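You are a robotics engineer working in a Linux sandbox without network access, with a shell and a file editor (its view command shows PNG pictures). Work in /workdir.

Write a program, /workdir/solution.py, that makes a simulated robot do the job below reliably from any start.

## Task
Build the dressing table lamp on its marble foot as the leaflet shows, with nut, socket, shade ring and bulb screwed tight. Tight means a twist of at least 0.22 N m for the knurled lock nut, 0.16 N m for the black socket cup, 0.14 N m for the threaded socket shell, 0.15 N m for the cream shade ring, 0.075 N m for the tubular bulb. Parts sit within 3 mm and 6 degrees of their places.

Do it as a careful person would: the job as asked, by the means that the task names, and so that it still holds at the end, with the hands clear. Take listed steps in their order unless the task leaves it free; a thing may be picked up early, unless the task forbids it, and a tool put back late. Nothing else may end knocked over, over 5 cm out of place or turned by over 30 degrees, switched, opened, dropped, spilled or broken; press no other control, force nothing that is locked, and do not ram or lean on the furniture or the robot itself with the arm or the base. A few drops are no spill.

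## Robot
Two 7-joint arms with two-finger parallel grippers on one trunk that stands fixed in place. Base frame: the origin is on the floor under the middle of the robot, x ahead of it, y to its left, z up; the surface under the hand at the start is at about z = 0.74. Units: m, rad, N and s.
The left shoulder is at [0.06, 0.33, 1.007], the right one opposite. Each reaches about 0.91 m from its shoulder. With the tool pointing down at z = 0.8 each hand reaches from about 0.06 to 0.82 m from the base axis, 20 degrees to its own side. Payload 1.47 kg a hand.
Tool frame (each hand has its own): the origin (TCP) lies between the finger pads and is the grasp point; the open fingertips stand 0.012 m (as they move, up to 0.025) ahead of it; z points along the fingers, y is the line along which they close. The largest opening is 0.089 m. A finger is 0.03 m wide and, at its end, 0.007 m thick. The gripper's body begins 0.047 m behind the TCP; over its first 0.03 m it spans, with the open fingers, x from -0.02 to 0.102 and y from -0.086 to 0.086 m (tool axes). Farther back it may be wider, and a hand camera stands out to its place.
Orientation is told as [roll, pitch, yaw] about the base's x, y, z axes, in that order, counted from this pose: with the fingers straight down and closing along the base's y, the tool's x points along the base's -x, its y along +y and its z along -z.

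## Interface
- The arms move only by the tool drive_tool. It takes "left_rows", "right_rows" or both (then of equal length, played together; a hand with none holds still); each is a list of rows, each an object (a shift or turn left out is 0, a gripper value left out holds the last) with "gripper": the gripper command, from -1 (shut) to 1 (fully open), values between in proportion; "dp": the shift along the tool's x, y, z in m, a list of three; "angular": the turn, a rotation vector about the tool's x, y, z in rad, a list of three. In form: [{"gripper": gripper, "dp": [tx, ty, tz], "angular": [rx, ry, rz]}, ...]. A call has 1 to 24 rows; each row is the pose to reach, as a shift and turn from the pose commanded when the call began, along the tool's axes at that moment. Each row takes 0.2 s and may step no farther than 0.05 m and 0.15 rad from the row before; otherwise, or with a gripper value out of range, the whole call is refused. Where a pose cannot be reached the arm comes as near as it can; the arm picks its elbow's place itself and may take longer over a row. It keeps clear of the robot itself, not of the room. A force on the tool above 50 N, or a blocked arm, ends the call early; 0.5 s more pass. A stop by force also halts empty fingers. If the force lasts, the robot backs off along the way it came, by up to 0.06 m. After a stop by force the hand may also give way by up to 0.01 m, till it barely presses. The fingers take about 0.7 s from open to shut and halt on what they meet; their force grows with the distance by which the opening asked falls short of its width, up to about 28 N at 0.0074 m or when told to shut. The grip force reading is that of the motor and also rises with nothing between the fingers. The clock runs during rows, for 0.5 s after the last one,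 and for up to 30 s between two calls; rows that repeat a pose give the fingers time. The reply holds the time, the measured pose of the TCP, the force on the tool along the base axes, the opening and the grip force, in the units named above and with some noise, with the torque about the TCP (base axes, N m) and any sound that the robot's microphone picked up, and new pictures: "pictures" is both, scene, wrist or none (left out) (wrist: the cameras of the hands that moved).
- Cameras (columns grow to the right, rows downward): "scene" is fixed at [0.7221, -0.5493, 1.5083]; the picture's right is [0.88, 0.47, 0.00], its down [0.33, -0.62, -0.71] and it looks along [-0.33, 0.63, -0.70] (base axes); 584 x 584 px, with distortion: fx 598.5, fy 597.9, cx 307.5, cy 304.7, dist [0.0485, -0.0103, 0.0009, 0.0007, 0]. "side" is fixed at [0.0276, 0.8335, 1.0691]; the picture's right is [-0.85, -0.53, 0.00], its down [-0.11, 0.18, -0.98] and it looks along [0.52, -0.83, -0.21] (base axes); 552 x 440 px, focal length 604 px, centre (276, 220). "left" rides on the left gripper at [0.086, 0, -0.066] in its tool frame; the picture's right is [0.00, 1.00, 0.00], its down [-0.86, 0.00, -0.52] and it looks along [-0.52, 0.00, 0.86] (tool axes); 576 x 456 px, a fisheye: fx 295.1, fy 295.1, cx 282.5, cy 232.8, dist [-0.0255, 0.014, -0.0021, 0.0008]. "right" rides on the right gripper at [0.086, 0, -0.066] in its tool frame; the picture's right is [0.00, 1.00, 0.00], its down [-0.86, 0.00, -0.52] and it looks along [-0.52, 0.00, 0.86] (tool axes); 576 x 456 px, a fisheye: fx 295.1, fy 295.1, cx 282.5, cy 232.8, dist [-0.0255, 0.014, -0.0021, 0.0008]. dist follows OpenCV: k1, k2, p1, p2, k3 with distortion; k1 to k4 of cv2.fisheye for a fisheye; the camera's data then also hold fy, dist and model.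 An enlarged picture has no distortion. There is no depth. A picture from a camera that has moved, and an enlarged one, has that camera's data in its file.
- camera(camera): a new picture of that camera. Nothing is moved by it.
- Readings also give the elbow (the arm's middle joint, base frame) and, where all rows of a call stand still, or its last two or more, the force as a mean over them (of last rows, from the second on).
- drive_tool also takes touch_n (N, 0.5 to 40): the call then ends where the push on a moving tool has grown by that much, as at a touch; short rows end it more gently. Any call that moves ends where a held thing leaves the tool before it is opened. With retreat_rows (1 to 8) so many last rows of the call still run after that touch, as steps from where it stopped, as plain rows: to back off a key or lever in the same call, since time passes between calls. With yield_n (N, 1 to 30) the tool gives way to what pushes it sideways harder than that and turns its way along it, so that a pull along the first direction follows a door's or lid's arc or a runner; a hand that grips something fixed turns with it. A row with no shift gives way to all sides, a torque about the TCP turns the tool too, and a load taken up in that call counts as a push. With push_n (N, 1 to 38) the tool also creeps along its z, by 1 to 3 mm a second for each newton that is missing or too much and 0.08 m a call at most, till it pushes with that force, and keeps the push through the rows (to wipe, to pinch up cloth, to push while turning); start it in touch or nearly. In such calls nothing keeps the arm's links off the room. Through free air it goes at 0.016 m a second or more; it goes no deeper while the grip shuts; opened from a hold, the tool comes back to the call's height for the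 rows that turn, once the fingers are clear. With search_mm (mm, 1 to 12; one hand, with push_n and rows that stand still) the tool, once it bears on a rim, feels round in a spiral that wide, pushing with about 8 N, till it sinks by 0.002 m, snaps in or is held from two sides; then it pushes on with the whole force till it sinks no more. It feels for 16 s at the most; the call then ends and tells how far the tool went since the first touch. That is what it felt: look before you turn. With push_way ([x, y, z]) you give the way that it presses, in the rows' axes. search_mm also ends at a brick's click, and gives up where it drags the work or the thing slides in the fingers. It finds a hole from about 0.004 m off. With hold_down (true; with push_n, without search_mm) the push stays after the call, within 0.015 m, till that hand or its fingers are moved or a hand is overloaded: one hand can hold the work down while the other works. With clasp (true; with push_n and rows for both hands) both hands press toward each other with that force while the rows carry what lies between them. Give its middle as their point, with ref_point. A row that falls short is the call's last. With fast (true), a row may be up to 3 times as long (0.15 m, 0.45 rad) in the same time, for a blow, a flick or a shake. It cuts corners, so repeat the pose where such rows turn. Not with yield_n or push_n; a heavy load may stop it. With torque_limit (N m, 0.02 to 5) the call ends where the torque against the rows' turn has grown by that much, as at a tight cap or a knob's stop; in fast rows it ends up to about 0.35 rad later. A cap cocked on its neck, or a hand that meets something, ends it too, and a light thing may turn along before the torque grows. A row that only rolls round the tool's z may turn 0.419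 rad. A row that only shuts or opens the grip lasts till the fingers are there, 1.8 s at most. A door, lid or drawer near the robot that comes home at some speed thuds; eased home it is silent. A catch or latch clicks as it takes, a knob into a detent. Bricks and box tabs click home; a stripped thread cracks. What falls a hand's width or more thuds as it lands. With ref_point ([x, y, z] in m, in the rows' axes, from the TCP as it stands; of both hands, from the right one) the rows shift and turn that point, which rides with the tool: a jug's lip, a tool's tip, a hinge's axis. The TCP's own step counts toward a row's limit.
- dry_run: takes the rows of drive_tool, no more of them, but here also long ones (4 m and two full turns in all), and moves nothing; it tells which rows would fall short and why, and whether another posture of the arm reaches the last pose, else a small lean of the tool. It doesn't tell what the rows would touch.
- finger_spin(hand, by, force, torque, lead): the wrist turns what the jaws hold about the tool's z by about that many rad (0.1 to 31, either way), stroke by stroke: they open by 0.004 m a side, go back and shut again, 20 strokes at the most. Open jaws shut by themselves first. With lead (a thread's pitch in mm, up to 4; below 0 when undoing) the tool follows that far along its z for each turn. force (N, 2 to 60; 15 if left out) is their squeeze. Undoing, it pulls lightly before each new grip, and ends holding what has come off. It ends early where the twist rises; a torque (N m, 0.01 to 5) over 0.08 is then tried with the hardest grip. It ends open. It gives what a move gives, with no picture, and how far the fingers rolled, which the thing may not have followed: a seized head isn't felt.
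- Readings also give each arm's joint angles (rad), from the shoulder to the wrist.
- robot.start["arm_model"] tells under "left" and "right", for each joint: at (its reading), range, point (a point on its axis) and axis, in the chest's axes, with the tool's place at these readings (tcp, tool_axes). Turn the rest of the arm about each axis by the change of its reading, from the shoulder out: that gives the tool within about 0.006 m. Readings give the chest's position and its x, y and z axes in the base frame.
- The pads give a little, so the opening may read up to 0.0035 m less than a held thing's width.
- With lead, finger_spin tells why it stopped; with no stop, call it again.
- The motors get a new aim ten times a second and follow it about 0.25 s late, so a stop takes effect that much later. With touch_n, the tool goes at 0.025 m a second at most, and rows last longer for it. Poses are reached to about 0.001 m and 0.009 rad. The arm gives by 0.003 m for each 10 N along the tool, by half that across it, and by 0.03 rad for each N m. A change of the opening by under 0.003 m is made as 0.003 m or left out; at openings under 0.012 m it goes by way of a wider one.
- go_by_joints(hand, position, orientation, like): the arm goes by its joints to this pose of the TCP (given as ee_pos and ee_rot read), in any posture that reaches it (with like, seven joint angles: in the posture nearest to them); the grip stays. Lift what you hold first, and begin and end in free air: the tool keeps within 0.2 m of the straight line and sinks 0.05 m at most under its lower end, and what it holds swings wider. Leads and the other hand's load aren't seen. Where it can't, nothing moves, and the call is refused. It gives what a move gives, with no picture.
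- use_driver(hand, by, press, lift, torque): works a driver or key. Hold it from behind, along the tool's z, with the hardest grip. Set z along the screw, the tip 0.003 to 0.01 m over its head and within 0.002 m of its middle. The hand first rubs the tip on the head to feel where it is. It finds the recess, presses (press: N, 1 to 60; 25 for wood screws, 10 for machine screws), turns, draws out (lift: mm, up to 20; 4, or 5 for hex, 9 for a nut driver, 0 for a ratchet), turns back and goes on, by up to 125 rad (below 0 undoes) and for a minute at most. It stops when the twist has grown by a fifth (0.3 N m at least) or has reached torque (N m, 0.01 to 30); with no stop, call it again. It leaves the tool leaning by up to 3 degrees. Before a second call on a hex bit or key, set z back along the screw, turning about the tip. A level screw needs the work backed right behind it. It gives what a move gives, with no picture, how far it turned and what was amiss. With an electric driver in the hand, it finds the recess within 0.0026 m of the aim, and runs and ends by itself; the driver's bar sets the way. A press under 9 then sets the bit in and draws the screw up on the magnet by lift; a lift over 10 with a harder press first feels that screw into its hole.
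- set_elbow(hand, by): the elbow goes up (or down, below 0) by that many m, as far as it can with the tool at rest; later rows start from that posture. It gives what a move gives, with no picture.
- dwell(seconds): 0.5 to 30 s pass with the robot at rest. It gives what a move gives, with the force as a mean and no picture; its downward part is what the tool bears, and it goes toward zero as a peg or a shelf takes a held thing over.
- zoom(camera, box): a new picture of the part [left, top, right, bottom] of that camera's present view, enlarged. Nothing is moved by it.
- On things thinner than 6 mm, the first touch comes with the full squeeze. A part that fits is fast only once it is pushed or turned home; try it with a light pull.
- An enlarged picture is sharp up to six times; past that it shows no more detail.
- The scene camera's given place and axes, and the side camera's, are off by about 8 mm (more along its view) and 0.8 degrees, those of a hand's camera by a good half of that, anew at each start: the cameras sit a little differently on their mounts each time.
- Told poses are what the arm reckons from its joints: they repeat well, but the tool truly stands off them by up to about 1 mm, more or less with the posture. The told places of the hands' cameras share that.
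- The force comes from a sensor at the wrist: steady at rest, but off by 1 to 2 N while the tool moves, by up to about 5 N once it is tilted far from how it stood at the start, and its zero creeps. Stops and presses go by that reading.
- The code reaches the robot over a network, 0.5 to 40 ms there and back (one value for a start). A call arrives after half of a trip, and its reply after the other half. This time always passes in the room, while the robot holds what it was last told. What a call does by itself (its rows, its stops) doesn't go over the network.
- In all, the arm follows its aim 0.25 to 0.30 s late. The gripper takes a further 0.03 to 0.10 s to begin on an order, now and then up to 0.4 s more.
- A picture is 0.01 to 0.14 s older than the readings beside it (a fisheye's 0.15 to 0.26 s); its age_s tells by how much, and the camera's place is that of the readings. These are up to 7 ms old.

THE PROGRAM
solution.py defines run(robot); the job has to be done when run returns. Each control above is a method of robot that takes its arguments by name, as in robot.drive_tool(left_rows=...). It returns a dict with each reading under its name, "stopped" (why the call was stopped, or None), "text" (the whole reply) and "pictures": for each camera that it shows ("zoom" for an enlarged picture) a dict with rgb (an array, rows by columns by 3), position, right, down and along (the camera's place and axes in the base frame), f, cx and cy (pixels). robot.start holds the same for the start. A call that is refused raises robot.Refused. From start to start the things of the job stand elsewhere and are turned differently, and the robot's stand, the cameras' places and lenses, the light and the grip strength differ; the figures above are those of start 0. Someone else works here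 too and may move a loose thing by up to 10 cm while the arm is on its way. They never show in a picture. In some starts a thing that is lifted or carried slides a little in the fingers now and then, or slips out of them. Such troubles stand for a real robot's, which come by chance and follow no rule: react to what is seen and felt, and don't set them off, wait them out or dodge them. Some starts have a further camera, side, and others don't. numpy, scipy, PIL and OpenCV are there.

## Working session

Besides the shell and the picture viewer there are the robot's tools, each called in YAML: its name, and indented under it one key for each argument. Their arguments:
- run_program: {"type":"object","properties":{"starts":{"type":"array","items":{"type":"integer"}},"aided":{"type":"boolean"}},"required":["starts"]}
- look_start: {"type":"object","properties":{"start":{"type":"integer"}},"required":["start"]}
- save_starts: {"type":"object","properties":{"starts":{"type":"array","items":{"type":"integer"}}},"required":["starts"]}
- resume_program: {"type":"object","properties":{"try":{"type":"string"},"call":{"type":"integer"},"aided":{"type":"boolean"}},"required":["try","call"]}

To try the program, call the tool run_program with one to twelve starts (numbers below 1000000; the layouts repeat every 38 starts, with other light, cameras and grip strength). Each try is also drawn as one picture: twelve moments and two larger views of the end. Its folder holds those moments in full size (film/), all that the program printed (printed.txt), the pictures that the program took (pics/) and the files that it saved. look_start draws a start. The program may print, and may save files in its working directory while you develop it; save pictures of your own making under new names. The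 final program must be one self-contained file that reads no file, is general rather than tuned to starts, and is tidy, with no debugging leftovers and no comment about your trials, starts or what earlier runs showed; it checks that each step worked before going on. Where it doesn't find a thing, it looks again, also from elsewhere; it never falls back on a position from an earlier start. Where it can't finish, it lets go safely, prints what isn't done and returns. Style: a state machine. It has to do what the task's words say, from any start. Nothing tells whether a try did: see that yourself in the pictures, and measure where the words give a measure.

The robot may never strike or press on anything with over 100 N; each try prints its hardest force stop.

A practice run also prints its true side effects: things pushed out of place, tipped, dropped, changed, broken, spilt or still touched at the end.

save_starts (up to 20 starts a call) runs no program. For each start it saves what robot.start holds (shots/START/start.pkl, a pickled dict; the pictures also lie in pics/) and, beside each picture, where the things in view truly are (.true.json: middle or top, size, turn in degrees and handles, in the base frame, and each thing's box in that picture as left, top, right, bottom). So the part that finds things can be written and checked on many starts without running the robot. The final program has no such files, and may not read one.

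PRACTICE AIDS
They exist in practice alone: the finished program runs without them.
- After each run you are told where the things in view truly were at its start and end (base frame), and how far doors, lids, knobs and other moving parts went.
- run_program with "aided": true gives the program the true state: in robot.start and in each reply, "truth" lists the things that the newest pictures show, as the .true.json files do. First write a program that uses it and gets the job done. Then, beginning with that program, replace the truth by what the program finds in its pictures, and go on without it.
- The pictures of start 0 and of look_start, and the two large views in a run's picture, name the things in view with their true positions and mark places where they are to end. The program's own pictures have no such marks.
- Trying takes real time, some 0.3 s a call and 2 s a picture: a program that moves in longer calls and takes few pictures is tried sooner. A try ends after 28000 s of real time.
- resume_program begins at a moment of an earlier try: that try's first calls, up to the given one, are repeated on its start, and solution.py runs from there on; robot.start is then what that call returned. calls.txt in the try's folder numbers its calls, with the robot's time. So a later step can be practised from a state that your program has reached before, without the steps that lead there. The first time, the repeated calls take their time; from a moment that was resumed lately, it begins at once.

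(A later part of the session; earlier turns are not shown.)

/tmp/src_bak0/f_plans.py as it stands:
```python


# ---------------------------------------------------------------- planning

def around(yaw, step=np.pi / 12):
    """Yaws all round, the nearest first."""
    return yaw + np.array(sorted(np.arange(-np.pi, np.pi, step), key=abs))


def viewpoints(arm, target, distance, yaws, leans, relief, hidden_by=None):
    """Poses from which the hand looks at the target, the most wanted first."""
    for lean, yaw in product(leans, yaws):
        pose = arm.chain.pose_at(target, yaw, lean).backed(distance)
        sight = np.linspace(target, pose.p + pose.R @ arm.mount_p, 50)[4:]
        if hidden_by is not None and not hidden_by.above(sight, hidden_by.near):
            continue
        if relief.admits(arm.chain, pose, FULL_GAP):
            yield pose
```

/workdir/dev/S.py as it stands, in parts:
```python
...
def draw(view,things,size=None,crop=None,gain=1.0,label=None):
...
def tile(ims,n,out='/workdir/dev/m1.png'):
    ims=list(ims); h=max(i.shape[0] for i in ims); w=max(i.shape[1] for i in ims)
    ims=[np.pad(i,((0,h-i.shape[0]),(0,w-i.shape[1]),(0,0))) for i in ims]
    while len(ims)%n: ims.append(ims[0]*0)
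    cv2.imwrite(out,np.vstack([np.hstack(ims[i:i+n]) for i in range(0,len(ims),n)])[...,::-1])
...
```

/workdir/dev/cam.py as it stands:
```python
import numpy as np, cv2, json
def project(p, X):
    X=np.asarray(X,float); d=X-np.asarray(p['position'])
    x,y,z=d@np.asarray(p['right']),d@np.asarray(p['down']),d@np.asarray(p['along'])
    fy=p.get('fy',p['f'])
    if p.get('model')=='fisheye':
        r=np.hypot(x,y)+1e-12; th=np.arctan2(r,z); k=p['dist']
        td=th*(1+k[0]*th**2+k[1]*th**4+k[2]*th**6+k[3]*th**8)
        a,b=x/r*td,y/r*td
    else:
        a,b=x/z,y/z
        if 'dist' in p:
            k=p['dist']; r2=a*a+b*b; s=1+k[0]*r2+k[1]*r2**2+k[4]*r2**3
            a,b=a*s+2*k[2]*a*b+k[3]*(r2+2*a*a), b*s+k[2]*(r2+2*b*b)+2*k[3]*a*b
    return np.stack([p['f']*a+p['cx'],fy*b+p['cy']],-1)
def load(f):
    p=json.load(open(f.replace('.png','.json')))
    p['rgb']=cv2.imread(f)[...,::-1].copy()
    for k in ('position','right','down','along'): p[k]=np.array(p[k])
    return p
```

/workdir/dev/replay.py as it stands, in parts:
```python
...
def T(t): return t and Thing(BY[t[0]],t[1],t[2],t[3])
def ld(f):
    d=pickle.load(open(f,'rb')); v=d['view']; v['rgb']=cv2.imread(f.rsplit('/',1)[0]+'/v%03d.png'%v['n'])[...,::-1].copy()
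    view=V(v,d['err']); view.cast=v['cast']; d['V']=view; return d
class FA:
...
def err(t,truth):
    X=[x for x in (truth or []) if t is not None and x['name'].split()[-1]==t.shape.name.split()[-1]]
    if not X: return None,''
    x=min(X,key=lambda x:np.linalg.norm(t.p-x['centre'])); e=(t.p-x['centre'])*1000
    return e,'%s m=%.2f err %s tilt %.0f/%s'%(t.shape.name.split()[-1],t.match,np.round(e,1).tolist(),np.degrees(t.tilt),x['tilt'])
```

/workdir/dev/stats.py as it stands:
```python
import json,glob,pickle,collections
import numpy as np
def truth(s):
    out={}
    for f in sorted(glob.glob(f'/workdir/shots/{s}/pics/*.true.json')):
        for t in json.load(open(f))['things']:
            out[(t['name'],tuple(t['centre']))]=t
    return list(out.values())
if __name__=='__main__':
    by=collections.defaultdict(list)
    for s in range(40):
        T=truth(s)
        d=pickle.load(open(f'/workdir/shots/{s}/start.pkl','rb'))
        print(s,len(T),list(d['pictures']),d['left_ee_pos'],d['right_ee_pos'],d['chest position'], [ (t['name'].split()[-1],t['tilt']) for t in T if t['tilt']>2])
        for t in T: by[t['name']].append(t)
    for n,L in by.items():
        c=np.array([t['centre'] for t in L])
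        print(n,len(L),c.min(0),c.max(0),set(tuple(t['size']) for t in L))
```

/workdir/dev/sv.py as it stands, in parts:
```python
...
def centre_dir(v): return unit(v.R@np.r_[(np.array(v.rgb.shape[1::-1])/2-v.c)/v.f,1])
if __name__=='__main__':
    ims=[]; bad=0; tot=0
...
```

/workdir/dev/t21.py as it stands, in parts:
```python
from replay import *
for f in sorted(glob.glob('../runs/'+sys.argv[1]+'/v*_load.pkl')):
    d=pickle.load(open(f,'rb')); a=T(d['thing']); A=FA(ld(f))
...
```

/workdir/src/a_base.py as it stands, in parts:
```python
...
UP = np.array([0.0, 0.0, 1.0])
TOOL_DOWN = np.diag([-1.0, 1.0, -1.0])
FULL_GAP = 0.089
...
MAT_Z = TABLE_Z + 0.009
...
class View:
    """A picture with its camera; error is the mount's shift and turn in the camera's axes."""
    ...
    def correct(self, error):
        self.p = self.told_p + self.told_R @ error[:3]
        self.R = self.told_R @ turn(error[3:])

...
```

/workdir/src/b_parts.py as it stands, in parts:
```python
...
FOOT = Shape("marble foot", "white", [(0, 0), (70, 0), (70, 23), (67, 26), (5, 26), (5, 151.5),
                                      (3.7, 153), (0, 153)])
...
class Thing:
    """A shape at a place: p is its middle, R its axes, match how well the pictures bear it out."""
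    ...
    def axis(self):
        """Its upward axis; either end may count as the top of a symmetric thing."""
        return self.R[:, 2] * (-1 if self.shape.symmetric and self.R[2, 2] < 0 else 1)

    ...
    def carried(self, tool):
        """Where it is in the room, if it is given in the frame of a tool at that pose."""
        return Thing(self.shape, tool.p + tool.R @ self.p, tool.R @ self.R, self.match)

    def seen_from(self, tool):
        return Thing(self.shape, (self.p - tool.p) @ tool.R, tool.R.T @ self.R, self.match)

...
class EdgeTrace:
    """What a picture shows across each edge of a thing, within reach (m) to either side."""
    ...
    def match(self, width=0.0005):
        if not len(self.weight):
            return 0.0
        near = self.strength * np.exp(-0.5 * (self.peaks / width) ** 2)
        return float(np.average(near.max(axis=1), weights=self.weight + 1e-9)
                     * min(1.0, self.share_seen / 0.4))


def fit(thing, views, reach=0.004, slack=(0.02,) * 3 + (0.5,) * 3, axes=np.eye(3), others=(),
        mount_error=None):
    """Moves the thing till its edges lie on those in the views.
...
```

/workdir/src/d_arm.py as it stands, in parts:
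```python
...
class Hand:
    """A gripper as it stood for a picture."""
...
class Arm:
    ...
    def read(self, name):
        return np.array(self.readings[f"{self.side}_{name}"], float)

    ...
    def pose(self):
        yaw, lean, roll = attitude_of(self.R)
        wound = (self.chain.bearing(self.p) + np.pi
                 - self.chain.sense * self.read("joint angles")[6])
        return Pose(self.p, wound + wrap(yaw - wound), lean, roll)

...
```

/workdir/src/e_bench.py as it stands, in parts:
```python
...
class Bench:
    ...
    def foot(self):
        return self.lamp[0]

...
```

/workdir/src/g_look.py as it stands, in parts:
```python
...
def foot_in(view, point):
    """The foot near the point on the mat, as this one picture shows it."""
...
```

```bash
cd /workdir
sed -n 8,20p src/f_plans.py; sed -n 84,162p src/f_plans.py; sed -n 193,207p src/f_plans.py;  sed -n 226,242p src/f_plans.py; grep -n "def _set_grip" -A10 src/b_parts.py; grep -n "def depth_of\|def inside\|def contains\|def pierce\|def holds" -A8 src/b_parts.py | head -30
```

```text
HOVER = 0.04


@dataclass(frozen=True)
class Leeway:
    """The margin round other things, the fingers' spare opening, and the arm's greatest strain."""
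    margin: float
    opening: float
    strain: float = np.inf


AMPLE, FAIR, TIGHT = Leeway(0.007, 0.016, 0.2), Leeway(0.004, 0.012), Leeway(0.002, 0.008)

def fingertips(gap):
    side = gap / 2 + 0.007
    return np.array(list(product((-0.015, 0.015), (-side, side), [tip_reach(gap)])))


def tips_over_underside(load):
    return np.min((fingertips(load.shape.width) - load.p) @ load.R[:, 2]) + load.shape.height / 2


def firmness(load):
    """How far within the pads the best stretch of a held thing's band lies."""
    low, high = load.shape.band
    band = load.p + np.arange(low, high + 1e-4, 0.001)[:, None] * load.R[:, 2]
    inside = np.minimum(0.015 - np.abs(band[:, 0]), tip_reach(load.shape.width) - band[:, 2])
    inside = np.sort(np.clip(inside, 0, 0.008))
    return inside[-10:].mean() + 0.1 * inside.mean() - 0.02 * abs(band[:, 0].mean())


@lru_cache(maxsize=None)
def holds(shape, upright):
    """Ways to hold a shape that stands upright at that lean of the tool, the firmest first."""
    R, boxes = tool_frame(0, upright).T, hand_boxes(shape.width + 0.002)[:-3]

    def has_room(load):
        points = load.points[:, None] - 0.001 * UP
        return not np.all((points > boxes[:, 0]) & (points < boxes[:, 1]), axis=2).any()

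    def hold(x, depth):
        load = Thing(shape, (x, 0, tip_reach(shape.width) - depth) - shape.band.mean() * R[:, 2], R)
        return load.moved(R[:, 2] * wrap(tips_over_underside(load), 0.0005))

    loads = [hold(x, depth) for x in np.linspace(-0.01, 0.01, 21)
             for depth in np.arange(-0.002, 0.014, 0.0005)]
    return [load for load in sorted(loads, key=firmness, reverse=True)
            if firmness(load) > 0.0006 and has_room(load)]


def suits(step, load, slack=0.0):
    """Whether a hand that holds the part like this keeps off the lamp and its rod."""
    axis, shape = load.R[:, 2], load.shape
    underside = load.p - axis * shape.height / 2
    rod = np.linspace(underside, underside + max(FOOT.height - 0.003 - step.seat, 0) * axis, 60)
    low, high = hand_boxes(shape.width)[8:].transpose(1, 0, 2)
    room = np.linalg.norm(rod[:, None] - np.clip(rod[:, None], low, high), axis=2).min()
    return tips_over_underside(load) > step.tips - 0.0001 - slack and room > 0.0065 - slack


@lru_cache(maxsize=None)
def holds_to_mount(step):
    """Leans, the firmest first, each with the holds that suit the step and are firm enough."""
    found = {lean: [load for load in holds(step.shape, lean) if suits(step, load)]
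             for lean in MOUNT_LEANS}
    best = {lean: firmness(loads[0]) for lean, loads in found.items() if loads}
    return {lean: [load for load in found[lean] if firmness(load) > 0.45 * max(best.values())]
            for lean in sorted(best, key=lambda lean: -round(best[lean], 3))}


@lru_cache(maxsize=None)
def holds_to_set_down(shape, lean, slant):
    """The holds in which the shape, at that slant, meets the ground before the fingers do."""
    up = tool_frame(0, lean)[2]
    return [load for load in holds(shape, lean + slant)
            if (fingertips(shape.width) @ up).min() > (load.points @ up).min() + 0.0009]


def attitudes(thing, upright, yaw):
    """Ways to turn the tool to the thing for holds with that upright lean, the handiest first."""
    ends = [thing.axis, -thing.axis] if thing.shape.symmetric else [thing.axis]
    towards = heading(yaw - wrap(yaw, np.pi / 12)) if thing.is_flat else UP
    frames = [frame_about(end, towards) for end in ends]
    found = [attitude_of(frame @ tool_frame(spin, upright))
             for frame, spin in product(frames, around(0))]
    return sorted((way for way in found if LEAST_LEAN < way[1] < MOST_LEAN and abs(way[2]) < 0.65),
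                  key=lambda way: awkwardness(way, yaw))


def awkwardness(attitude, yaw):
    return 0.5 * abs(wrap(attitude[0] - yaw)) + abs(attitude[1]) + 2 * abs(attitude[2])

    def grasp(self, arm, thing, attitude, loads):
        """The firmest of these holds that the hand has room for, if any."""
        R, opening = tool_frame(*attitude), thing.shape.width + self.spare
        tried = [old.pose.R for old in self.shunned if old.arm is arm]
        if len(tried) > 1 or any(np.linalg.norm(turn_between(old, R)) < 0.5 for old in tried):
            return None
        places = thing.p - np.reshape([load.p for load in loads], (-1, 3)) @ R.T
        tips = places[:, None] + fingertips(thing.shape.width) @ R.T
        free = np.all(tips[..., 2] > self.relief.close[cell_of(tips)] + 0.0005, axis=1)
        for i in np.flatnonzero(free)[:100:14]:
            pose = carrying(arm, loads[i], thing.p, *attitude)
            if self.relief.clears(pose, opening):
                return Grasp(arm, pose, loads[i], opening)
        return None

    def shifting_grasps(self, thing, slants):
        """Grasps from which it can be set down at one of these slants, and the leans for that."""
        options = []
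        for rank, arm in enumerate(nearest_first(self.arms, thing.p)):
            for lean, slant in product(SET_DOWN_LEANS, slants):
                loads = holds_to_set_down(thing.shape, lean, slant)
                for attitude in attitudes(thing, lean + slant, arm.pose.yaw) if loads else []:
                    grasp = self.grasp(arm, thing, attitude, loads)
                    if grasp:
                        cost = (rank + abs(lean) + 2.5 * abs(slant)
                                + awkwardness(attitude, arm.pose.yaw)
                                - 1000 * min(firmness(grasp.load), 0.0045))
                        options.append((cost, grasp, lean))
        for _, grasp, lean in sorted(options, key=lambda option: option[0]):
            if self.reaches(grasp.arm, grasp.pose, grasp.load):
                yield grasp, lean

43:    def _set_grip(self, grip, settles):
44-        self.width, self.band = grip[0] / 1000, np.array(grip[1:]) / 1000 - self.height / 2
45-        self.settles = settles
46-
47-    def add_grip(self, grip, settles=0.0):
48-        """Gives it a twin with another band, by which to take it when it lies upside down."""
49-        self.regripped = copy(self)
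50-        self.regripped._set_grip(grip, settles)
51-
52-    @staticmethod
53-    def _at(r, z, angle):
```

```bash
cd /workdir; grep -c "fingers missed" runs/02[2-9]_start*/printed.txt | grep -v ":0"; grep -h "fingers missed" runs/02[2-9]_start*/printed.txt | sort | uniq -c; grep -h "^Trouble" runs/02[568]_start*/printed.txt | sed 's/the [a-z]* [a-z]* \(is\|has\|did\)/X \1/' | sort | uniq -c | sort -rn; ls dev/t4*.py; sed -n 1,40p dev/t41.py
```

```text
runs/023_start37/printed.txt:4
runs/028_start234/printed.txt:1
runs/029_start233/printed.txt:1
runs/029_start234/printed.txt:3
      5 Trouble: the fingers missed the brass spacer.
      4 Trouble: the fingers missed the socket shell.
     16 Trouble: X is not where it was.
      8 Trouble: X has slipped out of the fingers.
      7 Trouble: X is hard to come by.
      2 Trouble: X has slid in the fingers.
      1 Trouble: there is no free way for the right arm.
      1 Trouble: the right arm fell short.
      1 Trouble: the fingers missed the socket shell.
      1 Trouble: stopped in row 5 (right hand): the held thing left the tool; X is now the measured one.
      1 Trouble: X is not to be seen in its place.
      1 Trouble: X did not go down.
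dev/t4.py
dev/t40.py
dev/t41.py
dev/t42.py
dev/t43.py
dev/t44.py
dev/t45.py
dev/t46.py
dev/t47.py
dev/t48.py
dev/t49.py
# offline walk through all travels of the job; reports route trouble
from fake import *
import S as _S
def put(A,pose):
    q=A.chain.solve(pose)
    A.readings[A.side+'_ee_pos']=pose.p; A.readings[A.side+'_ee_rot']=Rotation.from_matrix(pose.R@TOOL_DOWN).as_euler('xyz')
    if q is not None: A.readings[A.side+'_joint angles']=q
    A.commanded=pose
Arm.move=lambda A,goal,step=0,**k: put(A,goal)
Arm.swing=lambda A,pose: put(A,pose)
Arm.set_gap=lambda A,g: A.readings.__setitem__(A.side+'_finger_gap',g)
_route=Router.route; notes=[]; what=''
def route(R,goal):
    t0=time.time(); r=_route(R,goal); dt=time.time()-t0
    if r is not None and (R.care<2 or len(r)>2) or dt>3: notes.append('%s c%d n%s %.0fs'%(what,R.care,r and len(r),dt))
    return r
Router.route=route
def go(J,arm,pose,gap,w):
    global what; what=w
    try: J.go(arm,pose,gap)
    except Trouble as e:
        notes.append('%s FAIL'%w); J.arm=arm; put(arm,pose)
def walk(s,jit=None):
    arms,B=scene(s); J=Job.__new__(Job); J.arms=arms; J.bench=B; J.arm=arms[0]
    for st in LEAFLET:
        c=[t for t in B.things if t.shape is st.shape]; nm=st.shape.name.split()[-1]
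        if not c: B.lamp.append(Thing(st.shape,B.on_lamp(st.home))); continue
        th=c[0]
        if jit: B.things.remove(th); th=jit(B,th); B.things.append(th)
        for k in range(4):
            g=plan_grasp(B,arms,st,th,[])
            if g is None: notes.append(nm+' NOPLAN t%d %s'%(np.degrees(th.tilt),np.round(th.p,2))); B.things.remove(th); break
            A=g.arm; go(J,A,above(g.pose,th),g.opening,nm+'.app'); A.set_gap(g.load.shape.width); A.load=g.load; B.things.remove(th)
            if g.set_down:
                pl=g.load.carried(g.set_down); go(J,A,above(g.set_down,pl),None,nm+'.down'); th=let_go(pl); B.things.append(th); A.load=None; A.set_gap(g.opening); continue
            P=Planner(B,arms,st,leeway=TIGHT); w=A.pose.yaw
            seats=list(P.seat_poses(A,A.load,around(w)))
            if not seats: notes.append(nm+' NOSEAT'); A.load=None; break
            seat,_=min(seats,key=lambda seat:abs(seat[0].yaw-w)+10*seat[1])
            go(J,A,seat.shifted(UP*P.rise),None,nm+'.lamp'); A.load=None; A.set_gap(g.opening); break
```

```bash
cd /workdir; cat > dev/t51.py <<'EOF'
import re,glob,numpy as np,sys
rows=[]
for f in sorted(glob.glob('/workdir/runs/%s_start*/log.txt'%(sys.argv[1] if len(sys.argv)>1 else '02[2479]'))):
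    cal=[]; side='r'; E={'r':[],'l':[]}
    for l in open(f):
        m=re.match(r'\d+ t\S+ \S+ \w+ ([rl]) ',l)
        if m: side=m[1]
        m=re.match(r'# cal \d+ .* m=([\d.]+)',l)
        if m: cal.append(float(m[1]))
        m=re.match(r'# load .*-> \w+ p=\[(\S+), (\S+), .* ERR \[(\S+), (\S+), (\S+)\]',l)
        if m: E[side].append((float(m[2]),np.hypot(float(m[3]),float(m[4]))))
    for s,c in zip('rl',cal):
        if E[s]: e=np.median(E[s],axis=0); rows.append((e[1],e[0],c,f.split('/')[3],s))
rows.sort(reverse=True)
for r in rows[:9]: print('err %.1f  load y %+.1f  match %.2f %s %s'%r)
print(len(rows),'median err %.1f'%np.median([r[0] for r in rows]),'median match %.2f'%np.median([r[2] for r in rows]),'min match',sorted(r[2] for r in rows)[:6])
EOF
python3 dev/t51.py; sed -n 1,30p src/g_look.py; python3 - <<'EOF'
import cv2,numpy as np,glob
fs=sorted(glob.glob('/workdir/runs/029_start228/v0[0-5]?.png'))
print([f[-7:-4] for f in fs][:16])
ims=[cv2.resize(cv2.imread(f),(213,213)) for f in fs[2:14]]
cv2.imwrite('/tmp/m.png',np.vstack([np.hstack(ims[:6]),np.hstack(ims[6:])]))
EOF
```

```text
err 3.5  load y -2.0  match 0.66 029_start228 l
err 2.3  load y +1.0  match 0.77 022_start11 l
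err 1.9  load y +0.4  match 0.75 022_start30 l
err 1.8  load y -1.2  match 0.76 024_start114 l
err 1.8  load y +0.9  match 0.71 022_start9 l
err 1.7  load y -0.0  match 0.69 024_start113 l
err 1.7  load y +0.5  match 0.76 022_start32 r
err 1.7  load y -1.1  match 0.74 022_start35 l
err 1.7  load y +0.5  match 0.76 027_start198 l
67 median err 1.0 median match 0.75 min match [0.66, 0.66, 0.67, 0.69, 0.69, 0.7]


# ---------------------------------------------------------------- looking closely

def foot_in(view, point):
    """The foot near the point on the mat, as this one picture shows it."""
    foot = Search(view, point + UP * FOOT.height / 2, 0.04, FOOT.size).place(FOOT, UP, MAT_Z)
    foot = resting(foot, view.p, MAT_Z)
    sight = unit(view.p - foot.p)
    return max((fit(foot.moved(sight * by), [view], slack=(0.02,) * 3 + (1e-5,) * 3)
                for by in (-0.012, 0, 0.012)), key=lambda thing: thing.match)


def fit_mount(arm, foot, views):
    """Fits the camera's place on its mount to views of the foot from all round."""
    height = UP * (MAT_Z + FOOT.height / 2)
    seen = [foot_in(view, foot.p - UP * FOOT.height / 2).p - height for view in views]
    slopes = np.vstack([np.hstack([np.eye(3)[:, :2], -view.R]) for view in views])
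    x = np.linalg.lstsq(slopes, np.concatenate(seen), rcond=None)[0]
    arm.mount_error[:3] += x[2:]
    for view in views:
        view.correct(arm.mount_error)
    foot = Thing(FOOT, height + np.r_[x[:2], 0])
    for reach in (0.004, 0.002):
        foot = fit(foot, views, reach, (0.02, 0.02) + (1e-5,) * 4, mount_error=arm.mount_error)
    # The round foot tells little of a roll about the tool's z: only half of that is believed.
    roll = np.r_[np.cross(UP, arm.mount_p) @ arm.mount_R, arm.mount_R[2]]
    arm.mount_error -= roll * (roll[3:] @ arm.mount_error[3:]) / 2
    return foot

['008', '009', '012', '015', '018', '021', '024', '027', '033', '036', '039', '042', '045', '048', '052', '053']
```

View /tmp/m.png

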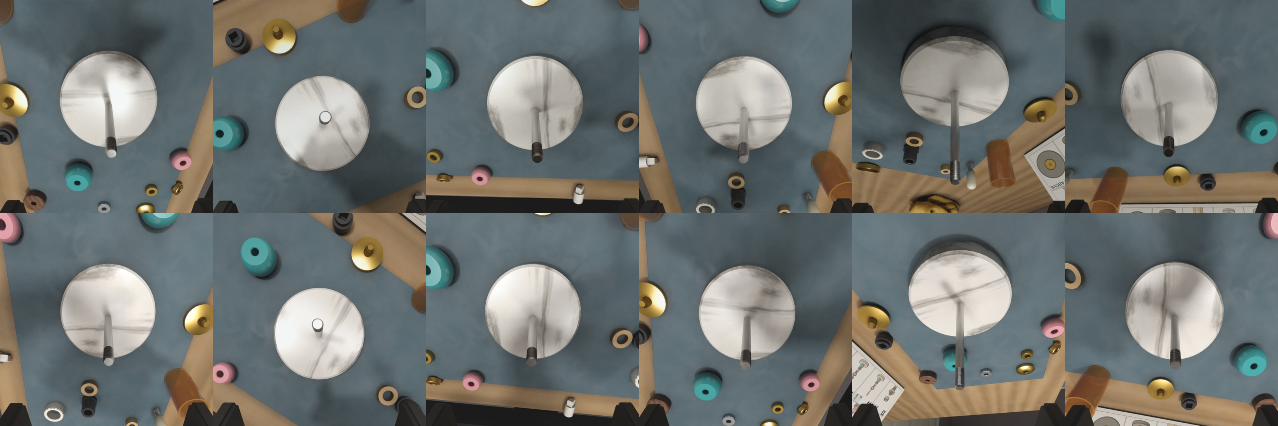

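```bash
cd /workdir/dev; grep -l "fit_mount" t*.py *.py | sort -u | tr '\n' ' '; echo; for f in $(grep -l "fit_mount" t*.py | tail -1); do echo "## $f"; cat $f; done; cat replay.py | head -40; grep -n "^def fit" -A42 ../src/b_parts.py ../src/c_sight.py | cut -d- -f3- | cut -c1-110 | head -48
```

```text
trace.py 
## trace.py


# ---- dev only
import sys,os,pickle,time,traceback
sys.path.insert(0,'/workdir/dev')
from devlog import Logged,log,conv
_ctx={'n':0}
def _d(t): return 'None' if t is None else '%s p=%s ax=%s m=%.2f'%(t.shape.name.split()[-1],np.round(t.p*1000,1).tolist(),np.round(t.R[:,2],3).tolist(),t.match)+(' spin=%.1f'%np.degrees(np.arctan2(t.R[1,0],t.R[0,0])) if t.shape.square is not None else '')
def _tr(t):
    T=[x for x in (_ctx['robot'].truth or []) if t is not None and x['name'].split()[-1]==t.shape.name.split()[-1]]
    if not T: return ''
    x=min(T,key=lambda x:np.linalg.norm(t.p-x['centre'])); return 'ERR %s tilt %.0f/%s yaw %s'%(np.round((t.p-x['centre'])*1000,1).tolist(),np.degrees(t.tilt),x['tilt'],x['yaw'])
def _pk(t): return t and (t.shape.name,t.p,t.R,t.match)
def _cv(v): return dict(conv(v),hand=(v.blockers[0].p,v.blockers[0].R,v.blockers[0].gap),cast=v.cast,n=_ctx['robot'].n)
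def _save(kind,**k):
    pickle.dump(dict(k,kind=kind,view=_ctx['last'],err=_ctx['arm'].mount_error.copy(),truth=_ctx['robot'].truth),open('v%03d_%s.pkl'%(_ctx['robot'].n,kind),'wb'))
_view=Arm.view
def _view2(self,pic):
    v=_view(self,pic); c=_cv(v); c['rgb']=None; _ctx['last']=c; _ctx['arm']=self
    cv2.imwrite('v%03d.png'%_ctx['robot'].n,v.rgb[...,::-1]); return v
Arm.view=_view2
_examine,_measure_load,_measure_lamp,_plan_grasp,_calibrate,_identify=examine,measure_load,measure_lamp,plan_grasp,fit_mount,Bench.identify
def examine(arm,thing,bench):
    r=_examine(arm,thing,bench); log('examine',_d(thing),'->',_d(r),_tr(r or thing)); _save('examine',thing=_pk(thing),got=_pk(r),others=[_pk(t) for t in bench.things+bench.lamp if t is not thing],mat=cv2.minAreaRect(cv2.findNonZero(bench.mat.astype(np.uint8)))); return r
def measure_load(arm,*a):
    was=arm.load
    try: r=_measure_load(arm,*a)
    except Trouble: _save('load',thing=_pk(was),got=None); raise
    log('load',_d(was),'->',_d(r),_tr(r.carried(arm.pose))); _save('load',thing=_pk(was),got=_pk(r)); return r
def measure_lamp(arm,thing,lamp,*a,**k):
    r=_measure_lamp(arm,thing,lamp,*a,**k); log('lamp',_d(thing),'->',_d(r),_tr(r)); _save('lamp',thing=_pk(thing),got=_pk(r),others=[_pk(t) for t in lamp],load=_pk(arm.load)); return r
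def plan_grasp(*a):
    g=_plan_grasp(*a); g and log('grasp',g.arm.side,g.pose.p,g.pose.attitude,'firm %.1f open %.0f'%(1000*firmness(g.load),1000*g.opening),*(['down',g.set_down.p,g.set_down.attitude] if g.set_down else [])); return g
def fit_mount(arm,foot,views):
    r=_calibrate(arm,foot,views); log('cal',len(views),_d(r),arm.mount_error,_tr(r)); return r
def _identify2(self,plan,zoom,expected,*a):
    _save('plan',things=[_pk(t) for t in self.things],lamp=[_pk(t) for t in self.lamp]); T0=_ctx['robot'].truth; old=list(self.things); _identify(self,plan,zoom,expected,*a); _ctx['robot'].truth=T0
    for t in self.things:
        if t not in old: log('found',_d(t),_tr(t))
    log('missing',[m.name for m in self.missing(expected)])
Bench.identify=_identify2
def _wrap(name):
    f=getattr(Job,name)
    def g(self):
        log('=====',name.upper(),self.to_do[0].shape.name if self.to_do else '','troubles',self.troubles)
        try: return f(self)
        except Trouble as e: raise
    setattr(Job,name,g)
for _s in State:
    if _s is not State.END: _wrap(_s.name.lower())
_note=Job.note
def _note2(self,t): log('!!!!! TROUBLE',t,*([traceback.format_exc()] if not isinstance(t,(str,Trouble)) else [])); _note(self,t)
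Job.note=_note2
_run=run
def run(robot):
    _ctx['robot']=robot=Logged(robot)
    try: _run(robot)
    except Exception: log('!!!!! CRASH',traceback.format_exc()); raise
    log('END')
from S import *
BY={s.name:s for s in list(SH.values())+STANDS+[ROD_END]}
def T(t): return t and Thing(BY[t[0]],t[1],t[2],t[3])
def ld(f):
    d=pickle.load(open(f,'rb')); v=d['view']; v['rgb']=cv2.imread(f.rsplit('/',1)[0]+'/v%03d.png'%v['n'])[...,::-1].copy()
    view=V(v,d['err']); view.cast=v['cast']; d['V']=view; return d
class FA:
    def __init__(s,d):
        s.d=d; p,R,g=d['view']['hand']; s.pose=Pose(p,*attitude_of(R)); s.load=T(d.get('load')) if d['kind']!='load' else T(d['thing']); s.p,s.R,s.gap=p,R,g
    def zoom(s,*a): return s.d['V']
def bench_of(d):
    B=Bench([]); m=np.zeros(CELLS.shape[:2],np.uint8); cv2.fillConvexPoly(m,np.round(cv2.boxPoints(d['mat'])*8).astype(np.int32),1,shift=3); B.mat=m>0
    o=[T(t) for t in d['others']]; i=[k for k,t in enumerate(o) if t.shape is FOOT][0]; B.things,B.lamp=o[:i],o[i:]; return B
def err(t,truth):
    X=[x for x in (truth or []) if t is not None and x['name'].split()[-1]==t.shape.name.split()[-1]]
    if not X: return None,''
    x=min(X,key=lambda x:np.linalg.norm(t.p-x['centre'])); e=(t.p-x['centre'])*1000
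    return e,'%s m=%.2f err %s tilt %.0f/%s'%(t.shape.name.split()[-1],t.match,np.round(e,1).tolist(),np.degrees(t.tilt),x['tilt'])
../src/b_parts.py:365:def fit(thing, views, reach=0.004, slack=(0.02,) * 3 + (0.5,) * 3, axes=np.eye(3), other
        mount_error=None):
    """Moves the thing till its edges lie on those in the views.

    slack tells how far it may well shift along and turn about the given axes.
    With mount_error, that array is fitted too, and the views are corrected by it.
    """
    spread = np.r_[slack, [] if mount_error is None else [0.01] * 3 + [0.02] * 3]
    stiffness, gone = (0.0008 / spread) ** 2, np.zeros(len(spread))
    widths = [w for w in (0.004, 0.002, 0.001) if w < reach] + [0.0005, 0.0003]
    for width in widths:
        traces = [EdgeTrace(thing, view, 3 * width, others) for view in views]
        slopes = []
        for trace, view in zip(traces, views):
            columns = [trace.slope @ axes, np.cross(trace.places - thing.p, trace.slope) @ axes]
            if mount_error is not None:
                columns += [-trace.slope @ view.R,
                            -np.cross(trace.places - view.p, trace.slope) @ view.R]
            slopes.append(np.hstack(columns))
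        jac, x = np.vstack(slopes), np.zeros(len(spread))
        for _ in range(8):
            pulls = [trace.pull(slope @ x, width) for trace, slope in zip(traces, slopes)]
            goal, weight = (np.concatenate(column) for column in zip(*pulls))
            hold = stiffness * (width / 0.0005)
            x = np.linalg.solve(jac.T @ (weight[:, None] * jac) + np.diag(hold),
                                jac.T @ (weight * goal) - hold * gone)
        gone += x
        thing = thing.moved(axes @ x[:3], axes @ x[3:6])
        if mount_error is not None:
            mount_error += x[6:]
            for view in views:
                view.correct(mount_error)
    thing.match = np.mean([EdgeTrace(thing, view, 0.0015, others).match() for view in views])
    return thing
```

```bash
cd /workdir/dev; cat S.py | head -30 | cut -c1-220; grep -n "    def view" -A14 ../src/d_arm.py; grep -n "mount_p\|mount_R" ../src/*.py | cut -c1-150; grep -n "^class View" -A36 ../src/a_base.py | grep -v '"""' | cut -d- -f2- | head -40; cat ../runs/029_start228/pics/033_zoom.json | tr -d ' \n' | cut -c1-420
```

```text
"""loads src pieces into one namespace for offline tests"""
import glob,pickle,time,sys
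for _f in sorted(glob.glob('/workdir/src/*.py')): exec(compile(open(_f).read(),_f,'exec'))
np.set_printoptions(precision=4,suppress=True,linewidth=160)
from cam import load
from stats import truth
SH={'plinth':PLINTH,'ball':BALL,'spacer':SPACER,'drum':DRUM,'bead':BEAD,'nut':NUT,'cup':CUP,'core':CORE,'shell':SHELL,'dish':DISH,'ring':RING,'bulb':BULB,'chimney':CHIMNEY,'crown':CROWN,'foot':FOOT}
def from_truth(t,az=0):
    R=turn(UP*np.radians(t['yaw']))
    if t['tilt']: R=turn(heading(az)*np.radians(t['tilt']))@R
    return Thing(SH[t['name'].split()[-1]],np.array(t['centre'],float),R)
def draw(view,things,size=None,crop=None,gain=1.0,label=None):
    im=np.clip(255*(view.rgb/255.)**(1/gain),0,255).astype(np.uint8); o=np.zeros(2); k=1.0
    if crop is not None:
        c=view.project(things[0].p if not isinstance(crop,tuple) else crop[0]); r=crop if not isinstance(crop,tuple) else crop[1]
        h=r*view.f[0]/np.linalg.norm((things[0].p if not isinstance(crop,tuple) else crop[0])-view.p)*1.1; k=size/(2*h); o=c-h
        im=cv2.warpAffine(im,np.array([[k,0,-o[0]*k],[0,k,-o[1]*k]]),(size,size))
    elif size: k=size/im.shape[1]; im=cv2.resize(im,None,fx=k,fy=k,interpolation=cv2.INTER_AREA)
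    for t in things:
        X,_,out=t.edges(view,0.002)
        for u,b in zip((view.project(X)-o)*k,out):
            if np.abs(u).max()<5000: cv2.circle(im,tuple(np.round(u*16).astype(int).tolist()),12,(255,0,0) if b else (0,255,0),-1,cv2.LINE_AA,4)
    if label: cv2.putText(im,label,(2,13),cv2.FONT_HERSHEY_SIMPLEX,0.45,(255,0,255),1,cv2.LINE_AA)
    return im
def tile(ims,n,out='/workdir/dev/m1.png'):
    ims=list(ims); h=max(i.shape[0] for i in ims); w=max(i.shape[1] for i in ims)
    ims=[np.pad(i,((0,h-i.shape[0]),(0,w-i.shape[1]),(0,0))) for i in ims]
    while len(ims)%n: ims.append(ims[0]*0)
    cv2.imwrite(out,np.vstack([np.hstack(ims[i:i+n]) for i in range(0,len(ims),n)])[...,::-1])
def V(p,e=np.zeros(6)):
254:    def view(self, picture):
255-        return View(picture, self.mount_error, Hand(self.p, self.R, self.gap), self.cast)
256-
257-    def plan_view(self, known_mat):
258-        picture = self.call("camera", camera=self.side)["pictures"][self.side]
259-        plan = PlanView(self.view(picture), known_mat)
260-        self.cast = plan.cast
261-        return plan
262-
263-    def zoom(self, centre, radius):
264-        """An enlarged picture of the ball of that radius about centre."""
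265-        camera = self.camera_at(self.p, self.R)
266-        across = frame_about(unit(centre - camera.p))
267-        around = np.linspace(0, 2 * np.pi, 12, endpoint=False)
268-        rim = centre + radius * np.stack([np.cos(around), np.sin(around)], 1) @ across[:, :2].T
../src/d_arm.py:118:        self.mount_p, self.mount_R = self.R.T @ (told.p - self.p), self.R.T @ told.R
../src/d_arm.py:249:        axes = R @ self.mount_R
../src/d_arm.py:250:        lens = dict(self.lens, position=p + R @ self.mount_p,
../src/g_look.py:27:    roll = np.r_[np.cross(UP, arm.mount_p) @ arm.mount_R, arm.mount_R[2]]
115:class View:

    def __init__(self, picture, error, hand=None, cast=0.0):
        self.rgb = picture.get("rgb")
        self.cast = cast
        self.blockers = [hand] if hand else []
        self.told_p = np.asarray(picture["position"], float)
        axes = np.stack([picture["right"], picture["down"], picture["along"]], axis=1)
        self.told_R = Rotation.from_matrix(axes).as_matrix()
        self.f = np.array([picture["f"], picture.get("fy", picture["f"])], float)
        self.c = np.array([picture["cx"], picture["cy"]], float)
        self.fisheye = picture["dist"] if picture.get("model") == "fisheye" else None
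        self.correct(error)

    def correct(self, error):
        self.p = self.told_p + self.told_R @ error[:3]
        self.R = self.told_R @ turn(error[3:])

    @cached_property
    def tones(self):
        return cv2.GaussianBlur(np.log(self.rgb.astype(np.float32) + 25), (0, 0), 0.9)

    def project(self, points):
        d = (np.asarray(points) - self.p) @ self.R
        if self.fisheye is None:
            return d[..., :2] / np.maximum(d[..., 2:], 1e-6) * self.f + self.c
        r = np.linalg.norm(d[..., :2], axis=-1, keepdims=True) + 1e-12
        a = np.arctan2(r, d[..., 2:])
        bent = a * np.polyval(np.r_[self.fisheye[::-1], 1.0], a * a)
        return d[..., :2] / r * bent * self.f + self.c

    def contains(self, pixels, margin=0):
        size = np.array(self.rgb.shape[1::-1]) - 1
        inside = np.all((pixels >= margin) & (pixels <= size - margin), axis=-1)
        if self.fisheye is not None:cat: ../runs/029_start228/pics/033_zoom.json: No such file or directory
```

```bash
cd /workdir/dev; ls ../runs/029_start228/pics | head -24 | tr '\n' ' '; echo; ls ../runs/029_start228/pics | wc -l; ls ../runs/024_start112/pics | wc -l;  ls ../runs/022_start11/pics | wc -l; cat ../runs/029_start228/pics/$(ls ../runs/029_start228/pics | grep zoom.json | head -1) | tr -d ' \n' | cut -c1-420; echo; grep -n -m14 "zoom\|# cal" ../runs/029_start228/log.txt | cut -c1-60 | tr '\n' '|'; tail -3 S.py
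```

```text
000_left.json 000_left.png 000_right.json 000_right.png 000_scene.json 000_scene.png 000_side.json 000_side.png 010_right.json 010_right.png 011_zoom.json 011_zoom.png 015_zoom.json 015_zoom.png 018_zoom.json 018_zoom.png 022_zoom.json 022_zoom.png 025_zoom.json 025_zoom.png 029_zoom.json 029_zoom.png 032_zoom.json 032_zoom.png 
240
236
214
{"position":[0.2935,-0.0403,1.1863],"right":[0.0055,1.0,-0.0015],"down":[0.8577,-0.0039,0.5141],"along":[0.5141,-0.0042,-0.8577],"f":722.3,"cx":52.1,"cy":442.2,"age_s":0.224}

11:9 t 1.3+2.0 zoom r   |15:12 t 0.0+1.0 zoom r   |18:15 t 0.0+1.1 zoom r   |21:18 t 0.0+1.6 zoom r   |24:21 t 0.0+1.0 zoom r   |27:24 t 0.0+1.0 zoom r   |30:27 t 0.0+1.1 zoom r   |31:# cal 6 foot p=[442.7, 63.9, 825.5] ax=[0.0, -0.0, 1.0] m|38:33 t 0.0+0.9 zoom l   |41:36 t 0.0+0.9 zoom l   |44:39 t 0.0+1.1 zoom l   |47:42 t 0.0+0.8 zoom l   |50:45 t 0.0+1.0 zoom l   |53:48 t 0.0+0.9 zoom l   |def show_plan(P):
    o=cv2.remap(P.view.rgb,P.pixels,None,cv2.INTER_LINEAR); o[P.odd]=o[P.odd]//2+np.uint8((127,0,0)); o[~P.table]//=3; o[~P.seen,1]=90
    o[P.mat&~grown(P.mat,-0.002)]=(255,255,0); return o[30:420,40:680]
```

```bash
cd /workdir/dev; cat > t52.py <<'EOF'
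# replay of the calibration with variants; judged on the saved load views
from replay import *
import json,re,os
from multiprocessing import Pool
class CA:
    def __init__(s): s.mount_error=np.zeros(6)
def data(d):
    L=open(d+'/log.txt').read().split('\n'); js=sorted(f for f in glob.glob(d+'/pics/*.json') if '/000_' not in f and 'true' not in f); k=0; pose={}; out=[]; cur=[]; side={}
    for l in L:
        m=re.match(r'(\d+) t\S* \S+ (\w+) ([rl]) (.*)',l)
        if m and m[2] in('zoom','camera'):
            side[int(m[1])]=m[3]
            if len(out)<2 and k<len(js): cur.append((m[3],int(m[1]),js[k],pose[m[3]]))
            k+=1
        elif m:
            v=re.findall(r'\[([-\d.,e]+)\]',m[4]); pose[m[3]]=(np.array(eval(v[0])),Rotation.from_euler('xyz',eval(v[1])).as_matrix()@TOOL_DOWN)
        m=re.match(r'# cal (\d+) foot p=(\[.*?\]).* m=(\S+) \[(.*?)\]',l)
        if m: out.append((cur[-int(m[1]):],np.array(eval(m[2]))/1000,np.array(m[4].split(),float))); cur=[]
    return out,side
def variant(arm,foot,views,reaches):
    height=UP*(MAT_Z+FOOT.height/2)
    seen=[foot_in(view,foot.p-UP*FOOT.height/2).p-height for view in views]
    slopes=np.vstack([np.hstack([np.eye(3)[:,:2],-view.R]) for view in views])
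    x=np.linalg.lstsq(slopes,np.concatenate(seen),rcond=None)[0]
    res=[]
    for rs in reaches:
        e=np.r_[x[2:],0,0,0]
        for view in views: view.correct(e)
        f=Thing(FOOT,height+np.r_[x[:2],0])
        for reach in rs: f=fit(f,views,reach,(0.02,0.02)+(1e-5,)*4,mount_error=e)
        roll=np.r_[np.cross(UP,arm.mount_p)@arm.mount_R,arm.mount_R[2]]
        res.append((f.match,e-roll*(roll[3:]@e[3:])/2,e))
    return res
RS=[(0.004,0.002),(0.004,0.004,0.002),(0.008,0.004,0.002),(0.008,0.008,0.004,0.002)]
def job(d):
    cals,side=data(d); rows=[]
    for cur,fp,e0 in cals:
        A=CA(); views=[]
        for s,n,j,(p,R) in cur:
            pic=json.load(open(j)); pic['rgb']=cv2.imread(d+'/v%03d.png'%n)[...,::-1].copy(); views.append(View(pic,np.zeros(6),Hand(p,R,FULL_GAP)))
        A.mount_p,A.mount_R=R.T@(views[-1].told_p-p),R.T@views[-1].told_R
        res=variant(A,Thing(FOOT,fp),views,RS)
        fs=[f for f in sorted(glob.glob(d+'/v*_load.pkl')) if side.get(int(f.split('/v')[-1][:3]))==s][:5]; D=[ld(f) for f in fs]; D=[x for x in D if x['got']]; row=[]
        for m,e,full in res:
            E=[]
            for x in D:
                a=FA(x); t=T(x['got']).carried(a.pose); v=x['V']; v.correct(x['err']); loc=(t.p-v.p)@v.R; v.correct(e); t=replace(t,p=v.p+v.R@loc)
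                t=fit(t,[v],0.002,(0.003,0.003,0.003,0.002,0.002,0.002)); q,_=err(t,x['truth'])
                if q is not None: E.append((np.hypot(*q[:2]),1000*t.seen_from(a.pose).p[1],q[2]))
            row.append((m,*np.median(E,axis=0)) if E else (m,np.nan,np.nan,np.nan))
        rows.append((d.split('/')[-1]+s,row,res[-1][2]))
    return rows
if __name__=='__main__':
    ds=sorted(d for a in sys.argv[1:] for d in glob.glob('/workdir/runs/'+a))
    with Pool(min(len(ds),os.cpu_count())) as P: R=[r for x in P.map(job,ds) for r in x]
    M=np.array([r[1] for r in R]); pickle.dump(R,open('/tmp/t52.pkl','wb'))
    for n,row,e in R:
        if len(R)<9 or np.ptp(np.array(row)[:,0])>0.015 or row[0][1]>2: print(n,' | '.join('m%.2f e%.1f y%+.1f z%+.1f'%x for x in row),e)
    print('mean',np.nanmean(np.abs(M),axis=0))
EOF
export OMP_NUM_THREADS=1; nproc; time python3 t52.py 029_start228 029_start233
```

```text
1
029_start228r m0.76 e0.9 y+0.8 z+0.1 | m0.76 e0.9 y+0.8 z+0.1 | m0.76 e0.9 y+0.8 z+0.1 | m0.76 e0.9 y+0.8 z+0.1 [-0.0009 -0.004   0.0099  0.0056 -0.0023  0.0124]
029_start228l m0.66 e2.7 y-2.2 z+1.9 | m0.66 e2.7 y-2.2 z+1.9 | m0.66 e2.7 y-2.2 z+1.9 | m0.66 e2.7 y-2.2 z+1.9 [-0.003   0.0046  0.0035  0.0192  0.0227 -0.0256]
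029_start233r m0.77 e0.7 y+0.7 z-0.1 | m0.77 e0.7 y+0.7 z-0.1 | m0.77 e0.7 y+0.7 z-0.1 | m0.77 e0.7 y+0.7 z-0.1 [ 0.0007  0.0023  0.0066 -0.0073  0.0001  0.0066]
029_start233l m0.77 e1.5 y-1.1 z+0.4 | m0.77 e1.5 y-1.1 z+0.4 | m0.77 e1.5 y-1.1 z+0.4 | m0.77 e1.5 y-1.1 z+0.4 [ 0.0007 -0.0013 -0.0052  0.0032  0.0039 -0.0059]
mean [[0.7382 1.4435 1.1975 0.647 ]
 [0.7383 1.4436 1.1976 0.6501]
 [0.7382 1.4458 1.1995 0.6465]
 [0.7381 1.4488 1.2019 0.6448]]
real	0m12.644s
user	0m22.177s
sys	0m1.201s
```

```bash
cd /workdir/dev; cat > t53.py <<'EOF'
from t52 import *
d='/workdir/runs/029_start228'; cals,side=data(d); cur,fp,e0=cals[1]; views=[]
for s,n,j,(p,R) in cur:
    pic=json.load(open(j)); pic['rgb']=cv2.imread(d+'/v%03d.png'%n)[...,::-1].copy(); views.append(View(pic,np.zeros(6),Hand(p,R,FULL_GAP)))
A=CA(); A.mount_p,A.mount_R=R.T@(views[-1].told_p-p),R.T@views[-1].told_R
def show(vs,lab):
    m,e,full=variant(A,Thing(FOOT,fp),vs,RS[:1])[0]
    for v in views: v.correct(full)
    f=fit(Thing(FOOT,fp),vs,0.004,(0.02,0.02)+(1e-5,)*4)
    print(lab,'m%.2f'%m,full,f.p[:2],[round(EdgeTrace(f,v,0.0015).match(),2) for v in views]); return f
f=show(views,'all')
tile([draw(v,[f],size=330,crop=(f.p,0.09)) for v in views],3,'/tmp/m.png')
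for k in range(6): show(views[:k]+views[k+1:],'no%d'%k)
EOF
export OMP_NUM_THREADS=1; python3 t53.py
```

```text
all m0.66 [-0.003   0.0047  0.0035  0.0192  0.0226 -0.0255] [0.4423 0.0666] [0.74, 0.65, 0.66, 0.6, 0.6, 0.68]
no0 m0.65 [-0.0021  0.0056  0.0036  0.023   0.0212 -0.0329] [0.4424 0.0665] [0.62, 0.69, 0.71, 0.64, 0.51, 0.71]
no1 m0.66 [-0.0025  0.0037  0.0033  0.0154  0.0198 -0.0219] [0.4424 0.0666] [0.75, 0.55, 0.67, 0.61, 0.62, 0.67]
no2 m0.66 [-0.0034  0.0051  0.0034  0.0205  0.0238 -0.0244] [0.4423 0.0666] [0.74, 0.69, 0.62, 0.59, 0.6, 0.67]
no3 m0.67 [-0.0028  0.0052  0.0036  0.0212  0.0214 -0.0246] [0.4423 0.0667] [0.73, 0.67, 0.66, 0.58, 0.59, 0.68]
no4 m0.68 [-0.0027  0.0028  0.0033  0.0133  0.0236 -0.0349] [0.4424 0.0666] [0.67, 0.64, 0.73, 0.64, 0.49, 0.73]
no5 m0.65 [-0.0034  0.0044  0.0035  0.0179  0.0241 -0.0252] [0.4423 0.0666] [0.75, 0.64, 0.64, 0.6, 0.62, 0.64]
```

View /tmp/m.png

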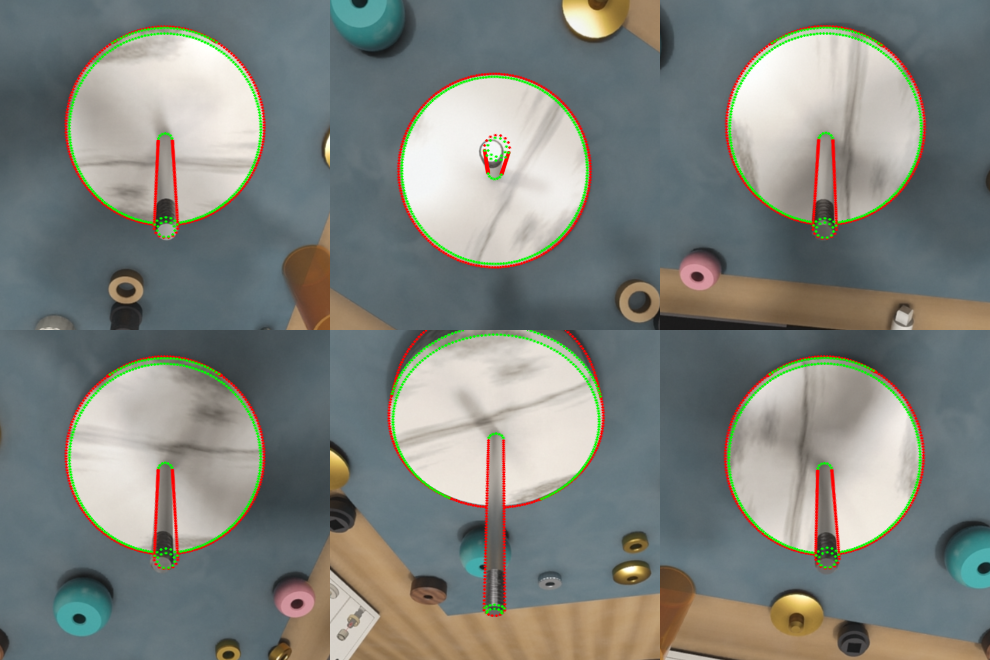

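```bash
cd /workdir/dev; python3 - <<'EOF'
s=open('t52.py').read()
s=s.replace("for reach in rs: f=fit(f,views,reach,(0.02,0.02)+(1e-5,)*4,mount_error=e)","tl,zs,part=rs\n        for reach in (0.004,0.002): f=fit(f,views,reach,(0.02,0.02,zs,tl,tl,1e-5),mount_error=e)")
s=s.replace("e-roll*(roll[3:]@e[3:])/2,e))","e-roll*(roll[3:]@e[3:])*part,np.r_[e,f.axis[:2]]))")
s=s.replace("RS=[(0.004,0.002),(0.004,0.004,0.002),(0.008,0.004,0.002),(0.008,0.008,0.004,0.002)]","RS=[(1e-5,1e-5,.5),(0.02,1e-5,.5),(0.02,1e-5,0),(0.02,1e-5,1)]")
s=s.replace("np.ptp(np.array(row)[:,0])>0.015 or row[0][1]>2","np.ptp(np.array(row)[:,0])>0.04 or max(r[1] for r in row[:2])>1.9")
s=s.replace("with Pool(min(len(ds),os.cpu_count())) as P","with Pool(4) as P")
s=s.replace("print('mean',np.nanmean(np.abs(M),axis=0))","print('mean',np.nanmean(np.abs(M),axis=0),'max',np.nanmax(np.abs(M),axis=0),sep='\\n')")
open('t52.py','w').write(s)
EOF
export OMP_NUM_THREADS=1; time python3 t52.py '022_*' '024_*' '027_*' '029_*' 2>&1 | cut -c1-220 | tail -28
```

```text
022_start11l m0.77 e2.4 y+1.0 z+0.3 | m0.77 e2.2 y+1.0 z+0.1 | m0.77 e2.2 y+1.0 z+0.2 | m0.77 e2.1 y+1.0 z+0.1 [-0.0035  0.002  -0.0042  0.0038 -0.0076  0.0062  0.0014 -0.0012]
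022_start28r m0.75 e1.9 y-0.0 z+0.2 | m0.75 e1.6 y-0.0 z+0.2 | m0.75 e1.6 y-0.0 z+0.2 | m0.75 e1.6 y-0.1 z+0.2 [ 0.0052  0.0057  0.0017 -0.0021 -0.0027  0.0045  0.0006  0.0023]
022_start9l m0.71 e2.1 y+1.0 z-0.3 | m0.72 e2.3 y+1.1 z-0.3 | m0.72 e2.3 y+1.1 z-0.2 | m0.72 e2.3 y+1.1 z-0.3 [ 0.001  -0.0027  0.0013  0.0006 -0.0002 -0.0032 -0.003   0.0013]
024_start114l m0.76 e2.0 y-1.2 z+0.2 | m0.76 e1.9 y-1.2 z+0.2 | m0.76 e1.9 y-1.1 z+0.2 | m0.76 e1.9 y-1.2 z+0.2 [ 0.0006  0.0034  0.0052 -0.0059 -0.0013  0.0139 -0.002  -0.0011]
027_start153l m0.71 e1.9 y+0.3 z-0.3 | m0.72 e2.0 y+0.3 z-0.3 | m0.72 e2.0 y+0.3 z-0.3 | m0.72 e2.0 y+0.3 z-0.3 [-0.0038  0.0034 -0.0025  0.0095  0.006  -0.0064 -0.0011  0.0012]
027_start198l m0.76 e1.9 y+0.8 z+0.4 | m0.77 e2.0 y+0.9 z+0.2 | m0.77 e1.9 y+0.9 z+0.2 | m0.77 e2.0 y+0.9 z+0.2 [-0.0018 -0.0005 -0.0061 -0.0045  0.0078 -0.0005 -0.0008 -0.0027]
029_start228l m0.66 e2.7 y-2.2 z+1.9 | m0.68 e1.9 y-1.3 z+1.8 | m0.68 e2.1 y-1.6 z+1.8 | m0.68 e1.7 y-1.1 z+1.8 [-0.0021  0.0043  0.0034  0.0179  0.0206 -0.0311  0.007   0.0027]
mean
[[0.7462 1.1721 0.6721 0.3391]
 [0.7501 1.1629 0.6632 0.3235]
 [0.7501 1.1632 0.6619 0.3229]
 [0.7501 1.1629 0.6646 0.3234]]
max
[[0.7928 2.7143 2.1862 1.9314]
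 [0.795  2.2736 1.4404 1.7863]
 [0.795  2.2671 1.58   1.7548]
 [0.795  2.2689 1.4417 1.7956]]
real	2m58.186s
user	5m33.743s
sys	0m15.333s
```

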